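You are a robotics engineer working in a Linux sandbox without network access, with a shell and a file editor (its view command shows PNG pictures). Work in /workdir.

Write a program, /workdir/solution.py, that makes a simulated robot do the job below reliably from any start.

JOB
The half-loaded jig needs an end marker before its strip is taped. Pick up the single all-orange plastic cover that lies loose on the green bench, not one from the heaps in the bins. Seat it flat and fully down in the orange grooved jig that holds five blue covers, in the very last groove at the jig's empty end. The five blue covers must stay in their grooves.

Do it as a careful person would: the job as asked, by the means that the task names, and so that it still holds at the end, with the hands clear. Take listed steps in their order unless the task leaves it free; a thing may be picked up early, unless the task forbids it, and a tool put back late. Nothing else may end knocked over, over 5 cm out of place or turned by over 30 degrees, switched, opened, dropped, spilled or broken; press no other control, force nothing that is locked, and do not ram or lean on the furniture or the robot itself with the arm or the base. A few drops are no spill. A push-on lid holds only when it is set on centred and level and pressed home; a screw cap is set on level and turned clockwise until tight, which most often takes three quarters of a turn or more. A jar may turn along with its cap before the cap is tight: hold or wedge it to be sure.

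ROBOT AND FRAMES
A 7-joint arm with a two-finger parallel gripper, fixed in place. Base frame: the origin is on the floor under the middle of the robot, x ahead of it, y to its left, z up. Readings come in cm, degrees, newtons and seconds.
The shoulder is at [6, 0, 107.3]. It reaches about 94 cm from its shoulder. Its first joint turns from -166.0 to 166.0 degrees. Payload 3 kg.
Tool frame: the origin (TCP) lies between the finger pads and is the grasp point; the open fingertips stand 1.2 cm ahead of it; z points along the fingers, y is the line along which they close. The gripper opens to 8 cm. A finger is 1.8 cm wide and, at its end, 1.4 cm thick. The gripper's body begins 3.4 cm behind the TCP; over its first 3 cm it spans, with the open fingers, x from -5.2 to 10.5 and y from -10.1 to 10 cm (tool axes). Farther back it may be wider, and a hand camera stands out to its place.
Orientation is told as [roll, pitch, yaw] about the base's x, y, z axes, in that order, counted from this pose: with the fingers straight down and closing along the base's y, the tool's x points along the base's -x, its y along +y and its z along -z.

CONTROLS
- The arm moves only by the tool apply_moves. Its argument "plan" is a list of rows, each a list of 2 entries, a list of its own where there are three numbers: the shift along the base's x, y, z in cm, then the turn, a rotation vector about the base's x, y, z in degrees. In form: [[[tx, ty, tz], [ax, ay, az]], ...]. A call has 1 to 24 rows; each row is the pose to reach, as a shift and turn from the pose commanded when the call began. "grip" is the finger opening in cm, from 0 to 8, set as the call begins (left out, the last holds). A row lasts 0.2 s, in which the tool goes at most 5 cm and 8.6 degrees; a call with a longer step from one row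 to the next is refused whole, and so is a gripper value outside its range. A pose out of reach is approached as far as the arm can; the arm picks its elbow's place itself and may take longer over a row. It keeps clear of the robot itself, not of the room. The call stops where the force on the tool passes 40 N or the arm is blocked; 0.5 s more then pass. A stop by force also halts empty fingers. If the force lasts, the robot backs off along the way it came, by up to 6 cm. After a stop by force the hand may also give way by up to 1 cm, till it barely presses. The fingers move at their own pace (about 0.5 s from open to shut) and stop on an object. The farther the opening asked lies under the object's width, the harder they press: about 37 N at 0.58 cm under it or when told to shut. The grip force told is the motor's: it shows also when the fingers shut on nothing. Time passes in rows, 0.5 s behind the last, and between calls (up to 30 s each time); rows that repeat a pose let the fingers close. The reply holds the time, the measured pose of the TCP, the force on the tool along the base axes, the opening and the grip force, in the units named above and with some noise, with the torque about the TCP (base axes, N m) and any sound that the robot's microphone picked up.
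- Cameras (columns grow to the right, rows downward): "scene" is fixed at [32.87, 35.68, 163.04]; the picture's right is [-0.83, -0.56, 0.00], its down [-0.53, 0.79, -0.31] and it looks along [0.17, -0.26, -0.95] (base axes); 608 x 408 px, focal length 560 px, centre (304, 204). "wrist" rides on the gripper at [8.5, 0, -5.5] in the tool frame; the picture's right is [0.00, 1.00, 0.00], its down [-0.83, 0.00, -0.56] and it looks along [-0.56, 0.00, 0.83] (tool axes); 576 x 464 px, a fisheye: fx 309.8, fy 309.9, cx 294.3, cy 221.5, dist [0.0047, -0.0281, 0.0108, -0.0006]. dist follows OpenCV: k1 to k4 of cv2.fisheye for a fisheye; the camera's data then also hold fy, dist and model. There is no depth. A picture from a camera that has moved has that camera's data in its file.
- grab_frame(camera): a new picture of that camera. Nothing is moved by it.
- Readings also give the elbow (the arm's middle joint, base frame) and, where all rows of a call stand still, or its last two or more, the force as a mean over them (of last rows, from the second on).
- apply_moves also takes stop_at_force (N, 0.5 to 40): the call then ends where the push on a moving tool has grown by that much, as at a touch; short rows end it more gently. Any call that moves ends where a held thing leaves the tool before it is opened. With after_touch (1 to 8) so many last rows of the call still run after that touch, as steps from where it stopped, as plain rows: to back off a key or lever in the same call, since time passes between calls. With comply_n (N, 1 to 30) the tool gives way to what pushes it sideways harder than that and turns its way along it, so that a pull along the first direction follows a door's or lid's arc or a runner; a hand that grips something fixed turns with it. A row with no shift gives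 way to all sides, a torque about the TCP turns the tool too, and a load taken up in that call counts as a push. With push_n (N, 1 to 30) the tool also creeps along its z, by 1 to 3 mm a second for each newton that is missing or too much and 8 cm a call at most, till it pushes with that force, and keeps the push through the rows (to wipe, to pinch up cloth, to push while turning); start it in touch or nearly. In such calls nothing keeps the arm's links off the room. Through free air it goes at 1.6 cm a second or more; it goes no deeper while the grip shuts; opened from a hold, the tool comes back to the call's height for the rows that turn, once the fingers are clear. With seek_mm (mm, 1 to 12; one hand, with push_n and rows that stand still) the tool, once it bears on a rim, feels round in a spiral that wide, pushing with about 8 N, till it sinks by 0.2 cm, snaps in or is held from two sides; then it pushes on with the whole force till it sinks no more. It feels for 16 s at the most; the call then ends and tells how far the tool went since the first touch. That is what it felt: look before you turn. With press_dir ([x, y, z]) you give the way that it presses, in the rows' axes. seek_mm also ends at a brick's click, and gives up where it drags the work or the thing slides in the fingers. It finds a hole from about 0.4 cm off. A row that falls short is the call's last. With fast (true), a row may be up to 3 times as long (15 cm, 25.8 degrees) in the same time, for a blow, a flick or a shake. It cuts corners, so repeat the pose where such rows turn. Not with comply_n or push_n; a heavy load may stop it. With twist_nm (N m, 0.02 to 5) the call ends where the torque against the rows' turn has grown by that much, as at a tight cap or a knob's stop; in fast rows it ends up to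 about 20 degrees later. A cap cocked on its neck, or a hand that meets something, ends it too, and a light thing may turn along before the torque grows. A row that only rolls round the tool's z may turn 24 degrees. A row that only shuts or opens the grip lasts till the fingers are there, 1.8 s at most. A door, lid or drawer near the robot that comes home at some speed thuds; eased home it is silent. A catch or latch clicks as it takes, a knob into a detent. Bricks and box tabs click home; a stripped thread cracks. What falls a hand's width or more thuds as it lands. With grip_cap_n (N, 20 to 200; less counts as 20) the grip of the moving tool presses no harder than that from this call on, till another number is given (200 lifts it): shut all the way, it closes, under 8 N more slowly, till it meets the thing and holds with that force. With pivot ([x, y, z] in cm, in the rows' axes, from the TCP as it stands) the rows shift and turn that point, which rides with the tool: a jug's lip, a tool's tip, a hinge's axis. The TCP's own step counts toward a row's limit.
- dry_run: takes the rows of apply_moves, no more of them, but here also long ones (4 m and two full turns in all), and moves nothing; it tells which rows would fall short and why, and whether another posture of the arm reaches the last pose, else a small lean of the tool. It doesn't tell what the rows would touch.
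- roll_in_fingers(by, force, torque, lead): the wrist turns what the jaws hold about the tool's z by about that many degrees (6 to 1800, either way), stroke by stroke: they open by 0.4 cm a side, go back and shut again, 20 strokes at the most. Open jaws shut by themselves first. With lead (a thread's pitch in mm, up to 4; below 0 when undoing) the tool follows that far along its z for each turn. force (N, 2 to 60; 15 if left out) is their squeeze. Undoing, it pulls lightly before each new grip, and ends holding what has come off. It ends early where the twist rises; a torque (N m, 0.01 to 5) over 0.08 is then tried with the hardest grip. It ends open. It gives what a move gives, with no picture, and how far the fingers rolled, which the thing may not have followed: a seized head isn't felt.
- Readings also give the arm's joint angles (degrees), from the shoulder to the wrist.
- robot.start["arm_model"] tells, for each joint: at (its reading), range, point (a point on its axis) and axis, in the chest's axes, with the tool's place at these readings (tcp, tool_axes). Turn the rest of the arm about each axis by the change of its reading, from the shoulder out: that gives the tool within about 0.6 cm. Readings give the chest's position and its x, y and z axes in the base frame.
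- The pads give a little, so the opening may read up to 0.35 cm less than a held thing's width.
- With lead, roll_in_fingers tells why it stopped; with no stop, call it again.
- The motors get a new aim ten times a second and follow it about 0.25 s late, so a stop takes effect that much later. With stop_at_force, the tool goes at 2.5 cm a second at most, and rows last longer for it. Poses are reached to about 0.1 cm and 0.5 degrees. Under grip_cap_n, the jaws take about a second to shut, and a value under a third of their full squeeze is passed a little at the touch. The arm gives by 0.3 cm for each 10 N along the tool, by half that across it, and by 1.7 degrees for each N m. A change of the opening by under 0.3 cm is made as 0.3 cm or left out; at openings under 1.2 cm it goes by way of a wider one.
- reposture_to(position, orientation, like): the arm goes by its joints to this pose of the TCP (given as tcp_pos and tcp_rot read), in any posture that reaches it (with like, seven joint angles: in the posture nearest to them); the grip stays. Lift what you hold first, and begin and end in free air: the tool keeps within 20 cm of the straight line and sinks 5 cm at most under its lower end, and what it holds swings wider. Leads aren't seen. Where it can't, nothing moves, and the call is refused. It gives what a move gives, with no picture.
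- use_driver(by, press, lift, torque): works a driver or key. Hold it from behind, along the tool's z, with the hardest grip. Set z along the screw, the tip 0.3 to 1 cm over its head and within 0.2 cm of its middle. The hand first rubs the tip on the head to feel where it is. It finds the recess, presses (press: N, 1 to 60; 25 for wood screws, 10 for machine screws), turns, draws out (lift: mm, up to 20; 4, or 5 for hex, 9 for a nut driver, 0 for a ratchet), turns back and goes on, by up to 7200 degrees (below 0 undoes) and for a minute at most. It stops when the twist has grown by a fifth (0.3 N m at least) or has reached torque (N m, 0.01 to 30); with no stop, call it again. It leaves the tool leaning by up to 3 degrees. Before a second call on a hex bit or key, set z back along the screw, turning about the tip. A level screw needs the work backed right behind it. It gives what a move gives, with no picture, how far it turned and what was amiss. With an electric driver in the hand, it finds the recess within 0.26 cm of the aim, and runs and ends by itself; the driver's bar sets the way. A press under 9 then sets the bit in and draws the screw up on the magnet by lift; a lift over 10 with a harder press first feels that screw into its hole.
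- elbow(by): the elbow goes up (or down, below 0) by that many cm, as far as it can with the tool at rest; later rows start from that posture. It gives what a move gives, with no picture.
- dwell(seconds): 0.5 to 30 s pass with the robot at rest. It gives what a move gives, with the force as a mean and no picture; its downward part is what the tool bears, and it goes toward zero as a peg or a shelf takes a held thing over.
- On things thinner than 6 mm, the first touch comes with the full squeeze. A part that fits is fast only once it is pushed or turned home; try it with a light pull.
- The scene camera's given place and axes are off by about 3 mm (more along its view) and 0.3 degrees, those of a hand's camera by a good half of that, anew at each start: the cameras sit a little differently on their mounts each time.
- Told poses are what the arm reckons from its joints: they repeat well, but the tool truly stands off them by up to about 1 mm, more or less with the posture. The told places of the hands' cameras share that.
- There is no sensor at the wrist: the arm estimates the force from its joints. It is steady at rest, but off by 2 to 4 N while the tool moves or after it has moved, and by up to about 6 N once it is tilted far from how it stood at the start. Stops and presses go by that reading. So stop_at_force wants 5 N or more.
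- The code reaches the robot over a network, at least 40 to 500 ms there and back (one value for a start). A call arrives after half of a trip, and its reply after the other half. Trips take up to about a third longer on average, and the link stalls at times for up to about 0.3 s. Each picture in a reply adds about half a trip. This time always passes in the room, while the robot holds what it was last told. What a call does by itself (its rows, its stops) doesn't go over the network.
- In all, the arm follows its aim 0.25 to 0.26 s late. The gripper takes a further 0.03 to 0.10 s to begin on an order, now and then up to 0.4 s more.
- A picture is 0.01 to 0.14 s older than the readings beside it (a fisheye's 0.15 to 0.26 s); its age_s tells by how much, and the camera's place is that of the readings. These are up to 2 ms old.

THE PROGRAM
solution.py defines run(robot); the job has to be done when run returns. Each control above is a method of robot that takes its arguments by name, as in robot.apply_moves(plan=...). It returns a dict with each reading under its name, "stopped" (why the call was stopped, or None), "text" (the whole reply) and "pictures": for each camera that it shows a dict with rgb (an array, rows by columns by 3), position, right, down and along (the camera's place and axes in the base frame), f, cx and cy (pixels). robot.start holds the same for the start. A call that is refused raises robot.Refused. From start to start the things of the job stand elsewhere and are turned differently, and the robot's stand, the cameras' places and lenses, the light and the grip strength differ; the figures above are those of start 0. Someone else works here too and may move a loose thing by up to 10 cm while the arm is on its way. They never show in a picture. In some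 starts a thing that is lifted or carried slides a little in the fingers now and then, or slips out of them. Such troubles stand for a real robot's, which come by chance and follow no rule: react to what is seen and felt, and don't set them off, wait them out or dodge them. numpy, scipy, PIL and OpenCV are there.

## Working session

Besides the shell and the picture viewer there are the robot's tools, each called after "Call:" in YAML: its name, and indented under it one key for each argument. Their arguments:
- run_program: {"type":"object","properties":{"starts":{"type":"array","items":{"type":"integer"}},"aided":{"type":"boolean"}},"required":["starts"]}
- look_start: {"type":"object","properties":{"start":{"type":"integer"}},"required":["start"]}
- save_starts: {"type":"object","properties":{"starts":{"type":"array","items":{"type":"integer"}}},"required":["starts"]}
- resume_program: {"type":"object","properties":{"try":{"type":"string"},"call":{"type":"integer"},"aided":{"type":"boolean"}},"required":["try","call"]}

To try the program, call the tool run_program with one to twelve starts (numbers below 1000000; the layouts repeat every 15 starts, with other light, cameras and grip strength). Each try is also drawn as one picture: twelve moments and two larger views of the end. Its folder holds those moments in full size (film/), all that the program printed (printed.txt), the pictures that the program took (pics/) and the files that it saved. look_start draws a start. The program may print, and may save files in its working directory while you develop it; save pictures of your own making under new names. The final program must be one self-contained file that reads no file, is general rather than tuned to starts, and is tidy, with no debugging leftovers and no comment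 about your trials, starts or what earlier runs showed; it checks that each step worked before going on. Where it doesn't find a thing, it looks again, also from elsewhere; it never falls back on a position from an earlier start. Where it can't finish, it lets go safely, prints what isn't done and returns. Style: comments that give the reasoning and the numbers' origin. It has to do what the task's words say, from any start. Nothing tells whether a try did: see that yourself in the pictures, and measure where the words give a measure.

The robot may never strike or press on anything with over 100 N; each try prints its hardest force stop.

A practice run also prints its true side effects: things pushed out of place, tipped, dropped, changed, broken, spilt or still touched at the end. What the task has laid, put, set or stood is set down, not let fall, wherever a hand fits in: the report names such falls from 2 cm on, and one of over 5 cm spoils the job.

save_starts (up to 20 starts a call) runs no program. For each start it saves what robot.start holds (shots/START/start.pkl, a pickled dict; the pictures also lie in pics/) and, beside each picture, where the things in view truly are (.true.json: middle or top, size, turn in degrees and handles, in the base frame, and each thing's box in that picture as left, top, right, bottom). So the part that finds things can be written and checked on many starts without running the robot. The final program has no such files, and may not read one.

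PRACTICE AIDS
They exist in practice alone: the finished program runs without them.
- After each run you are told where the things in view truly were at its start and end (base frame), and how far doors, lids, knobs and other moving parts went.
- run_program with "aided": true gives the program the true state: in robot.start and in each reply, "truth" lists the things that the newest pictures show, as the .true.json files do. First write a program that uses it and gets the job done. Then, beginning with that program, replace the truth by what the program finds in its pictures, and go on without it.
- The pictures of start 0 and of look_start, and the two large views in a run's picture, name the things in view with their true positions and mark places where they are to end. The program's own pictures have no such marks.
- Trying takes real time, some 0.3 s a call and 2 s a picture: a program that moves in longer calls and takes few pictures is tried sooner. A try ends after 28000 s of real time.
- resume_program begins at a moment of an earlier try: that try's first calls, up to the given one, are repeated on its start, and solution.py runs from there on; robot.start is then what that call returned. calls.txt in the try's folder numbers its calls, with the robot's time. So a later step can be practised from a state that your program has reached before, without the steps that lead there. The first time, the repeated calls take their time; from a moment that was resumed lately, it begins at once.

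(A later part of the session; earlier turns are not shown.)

View /workdir/dev/o.png

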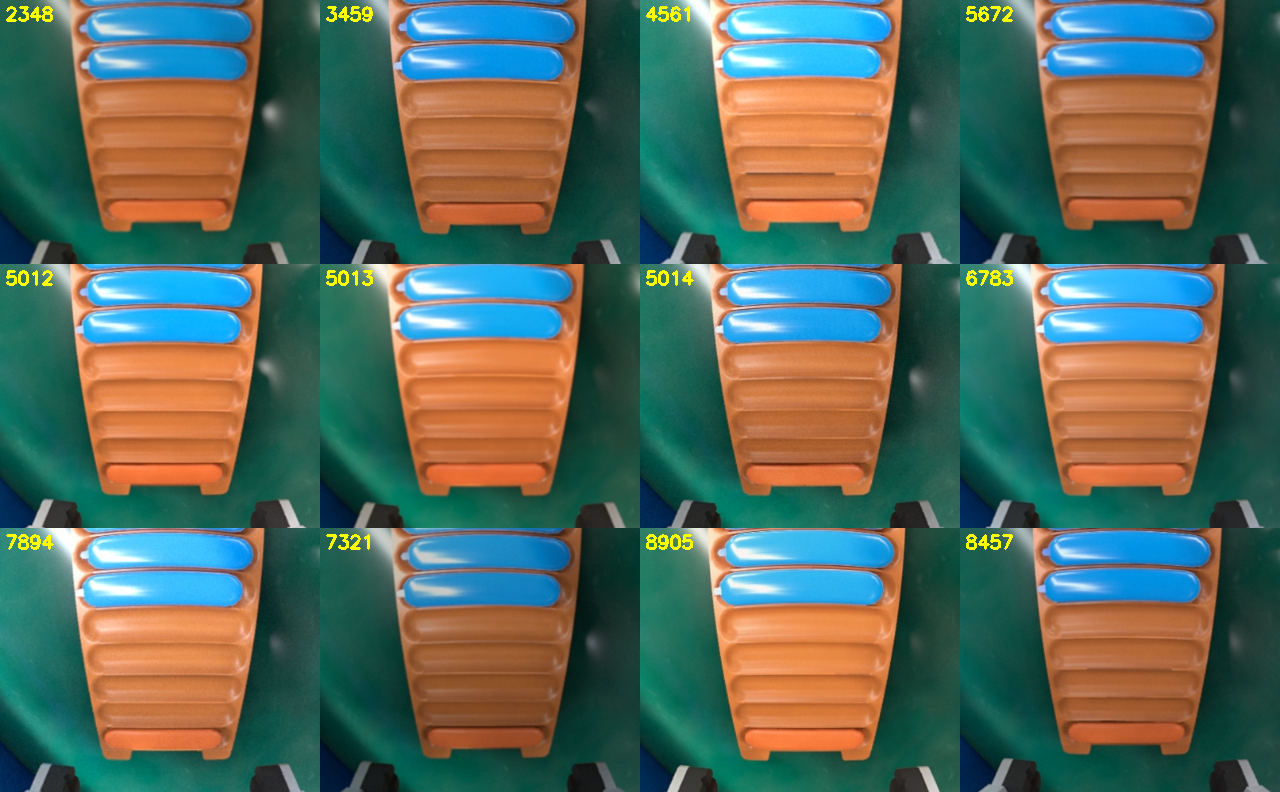

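View /workdir/dev/wa.png

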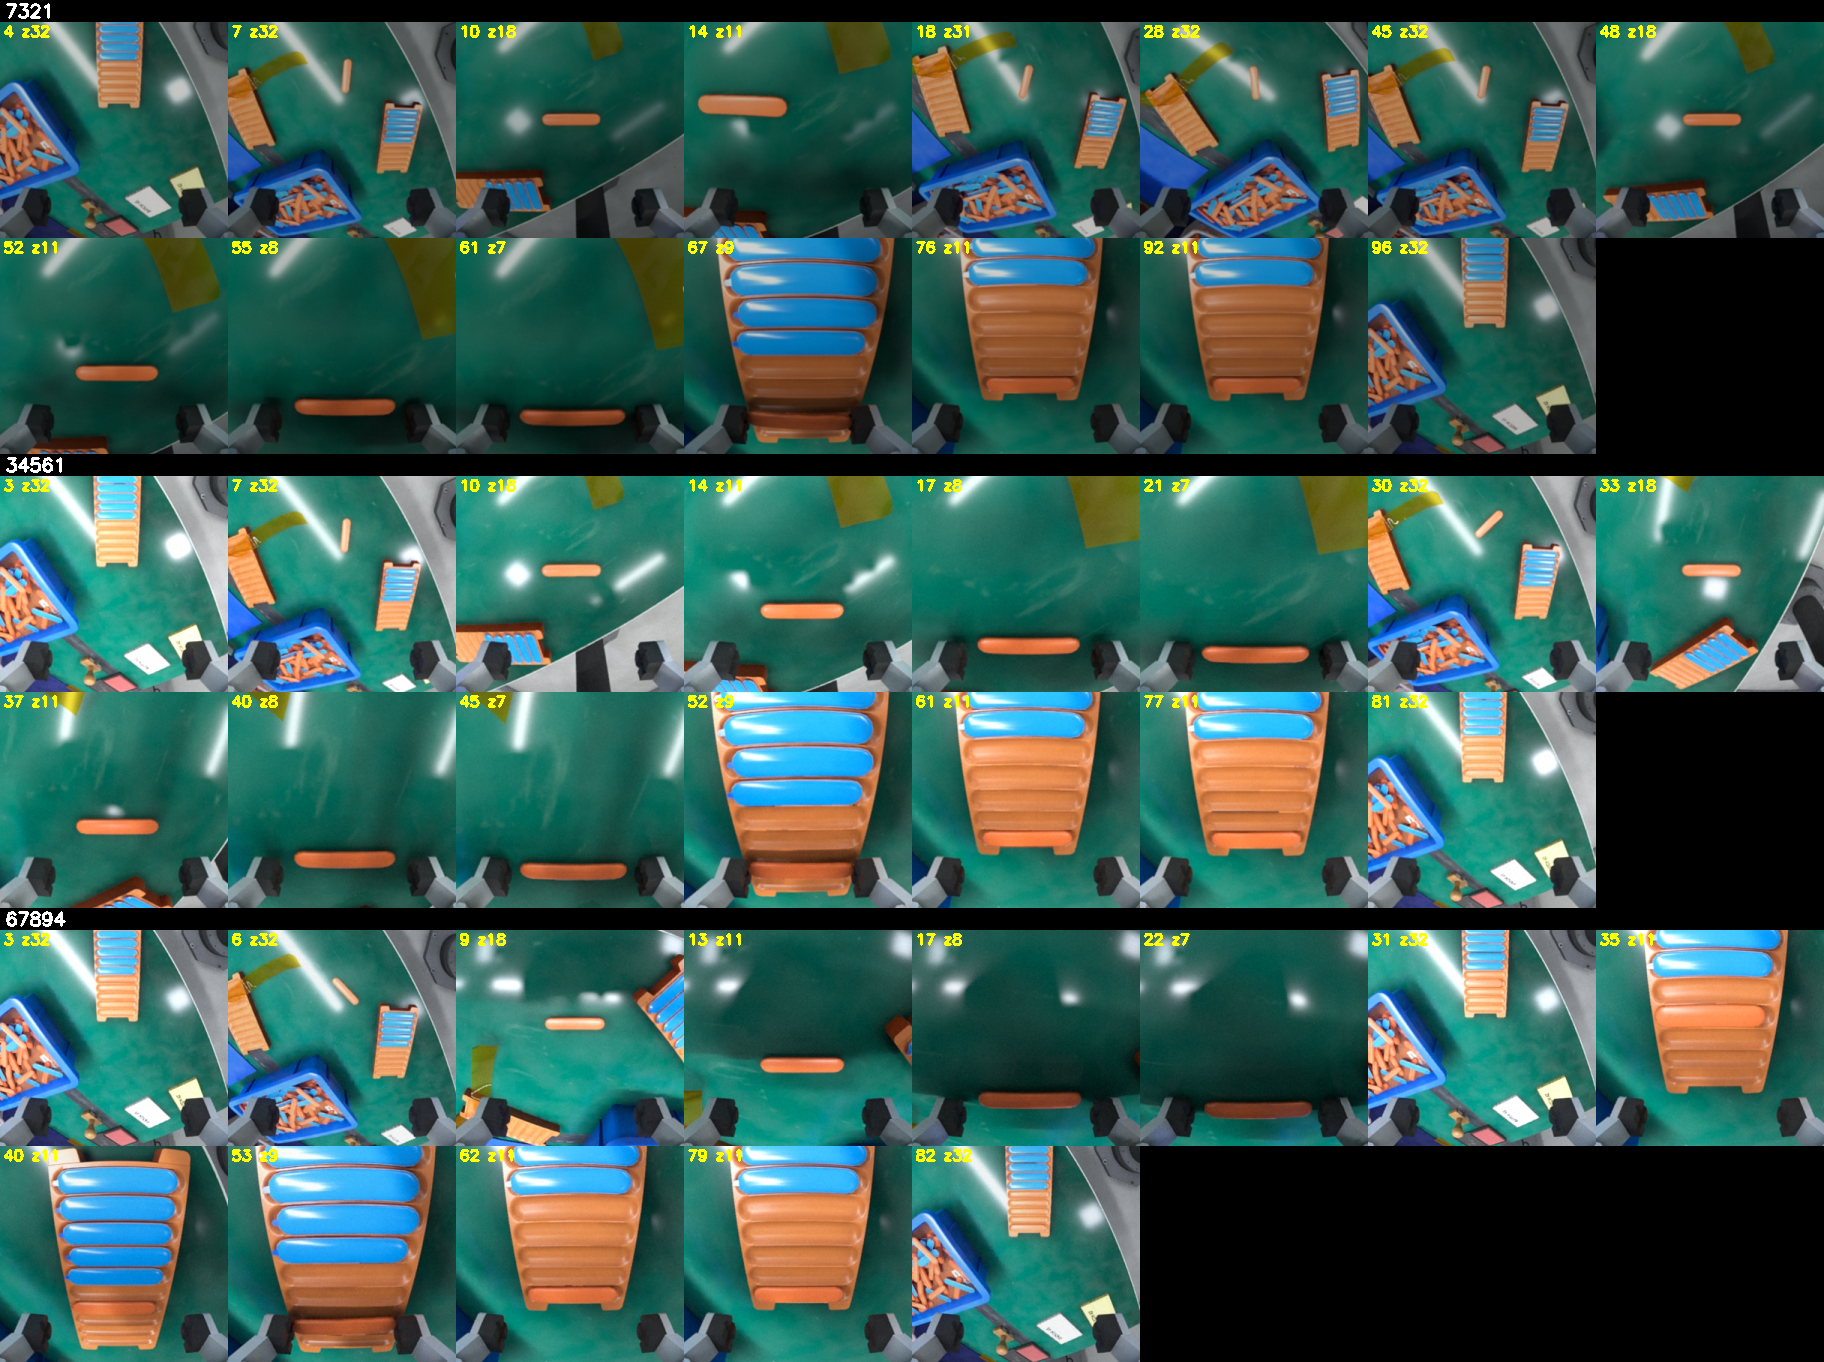

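View /workdir/dev/wb.png

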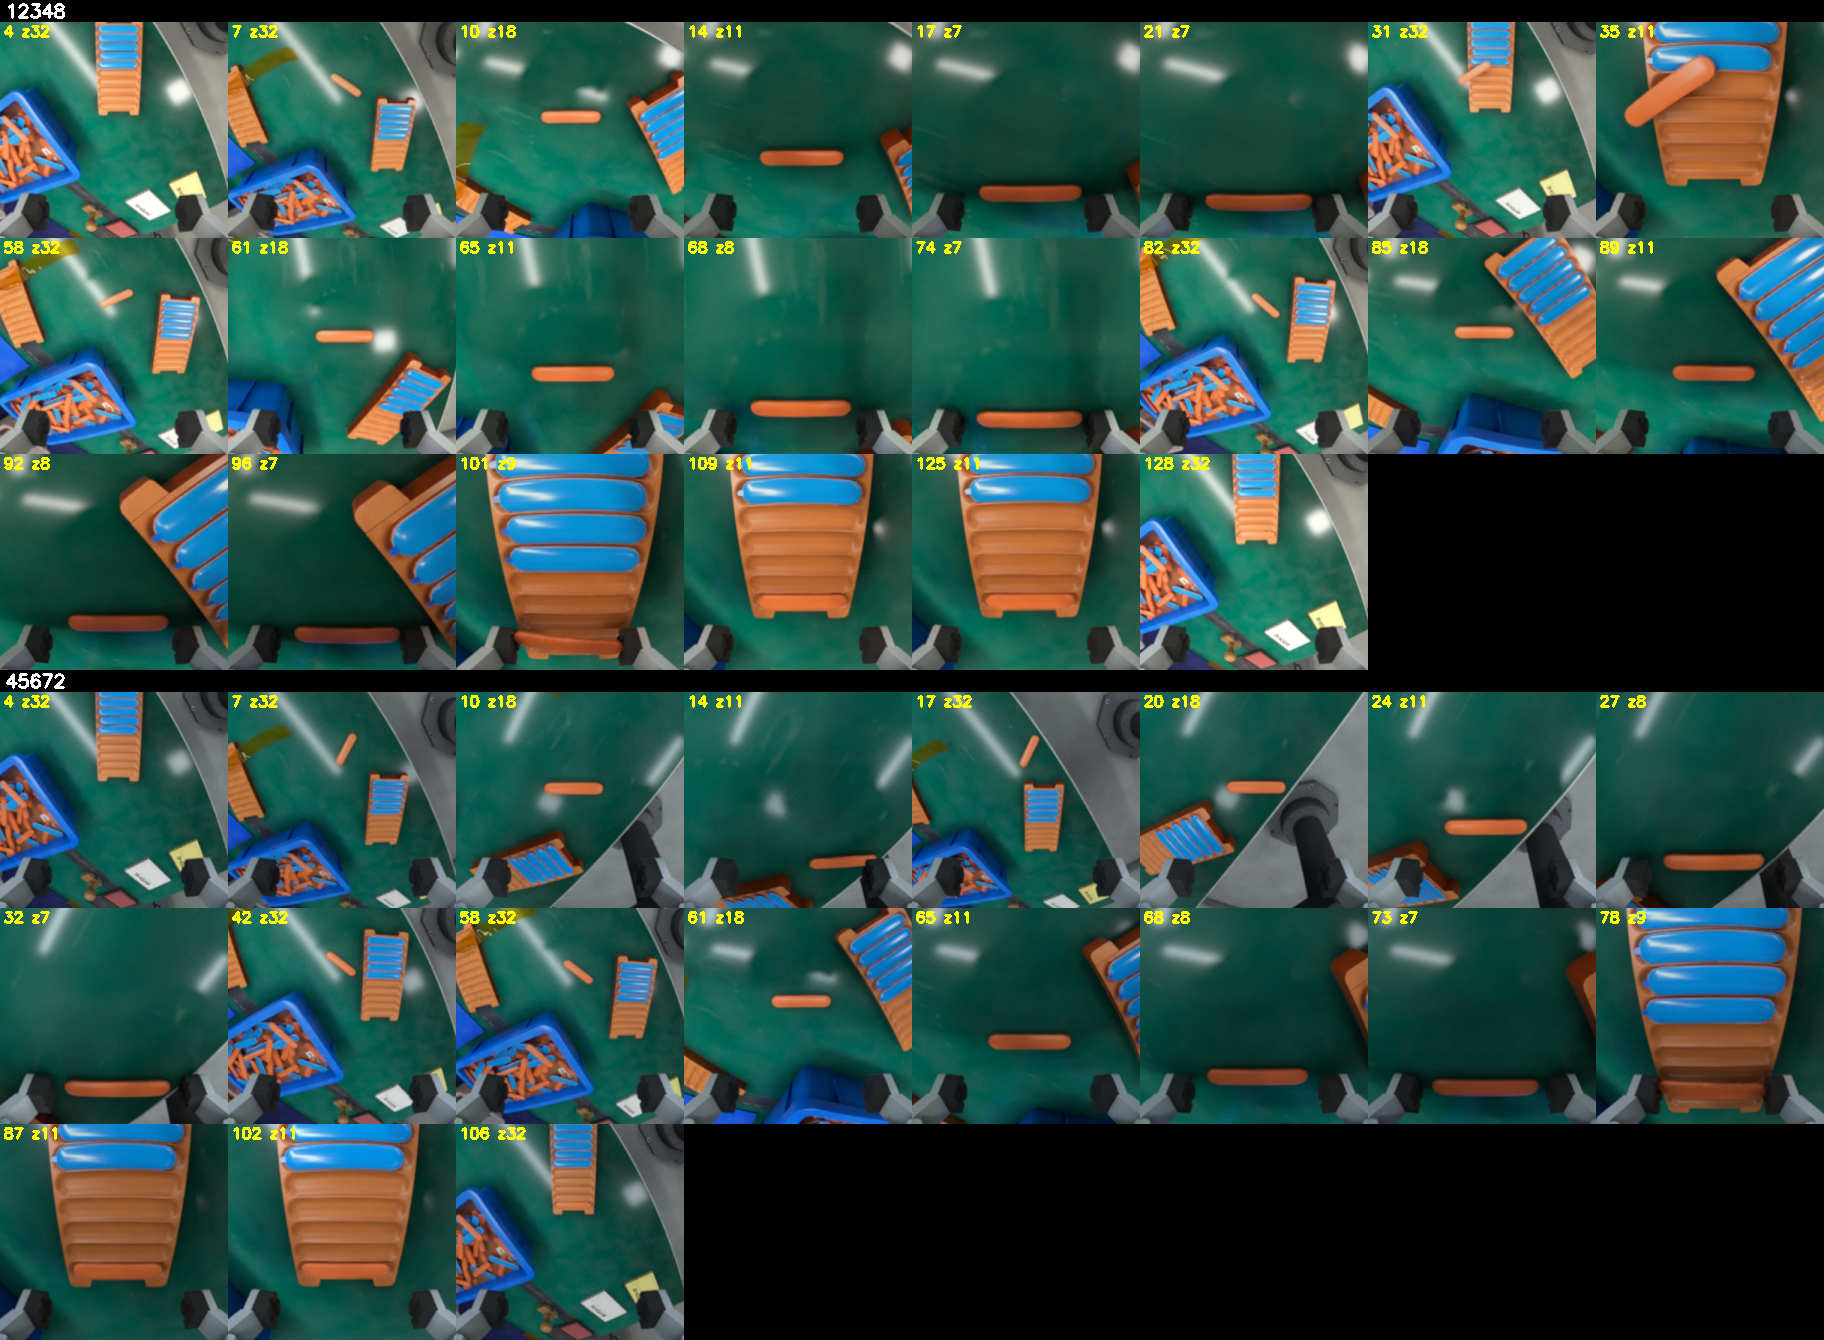

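View /workdir/dev/wc.png

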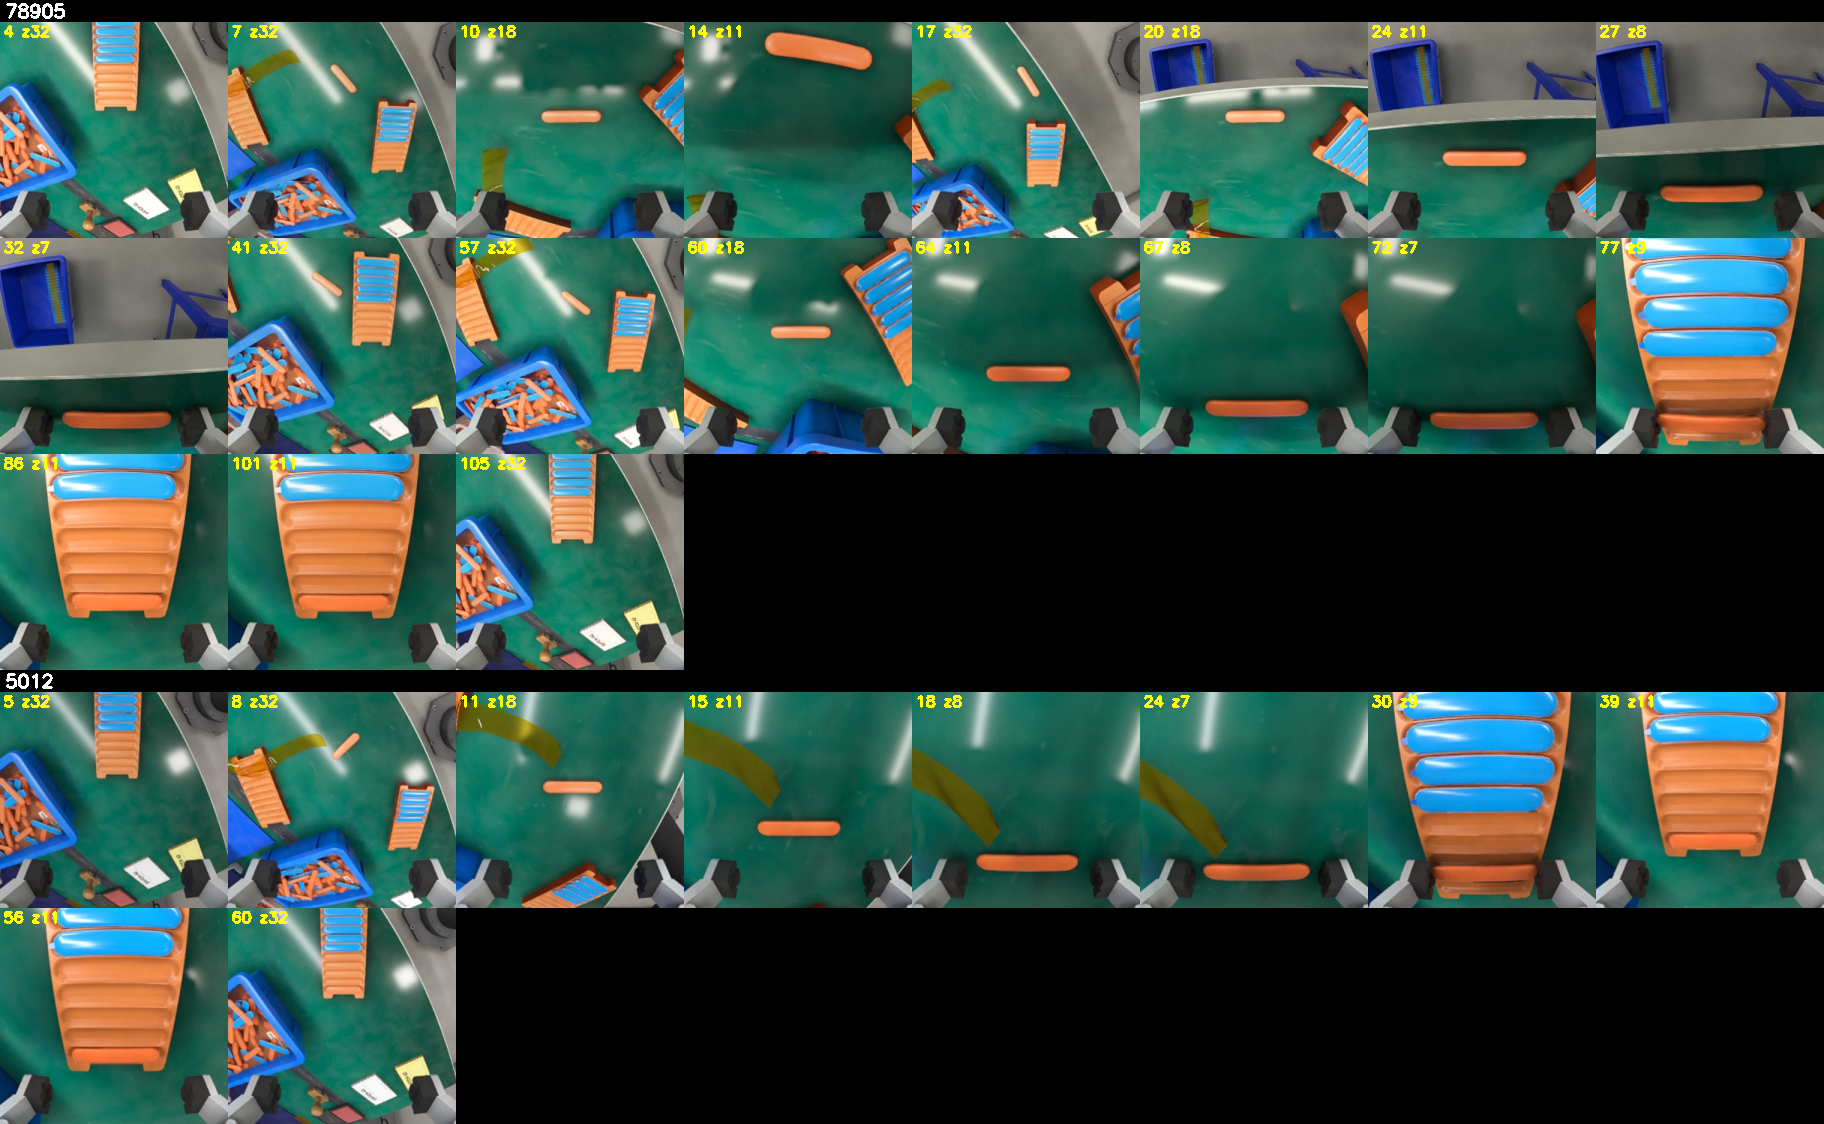

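```bash
cd /workdir; cmp solution.py runs/062_start5012/solution.py && cmp solution.py runs/061_start5000/solution.py && echo "same file as tried"; grep -n -i 'log(\|open(\|truth\|pickle\|trial' solution.py; python -m py_compile solution.py && echo compiles
```

```text
same file as tried
491:    profile = np.log(view.sample(view.rgb[..., 1:], points) + 5).mean((1, 2))
compiles
```

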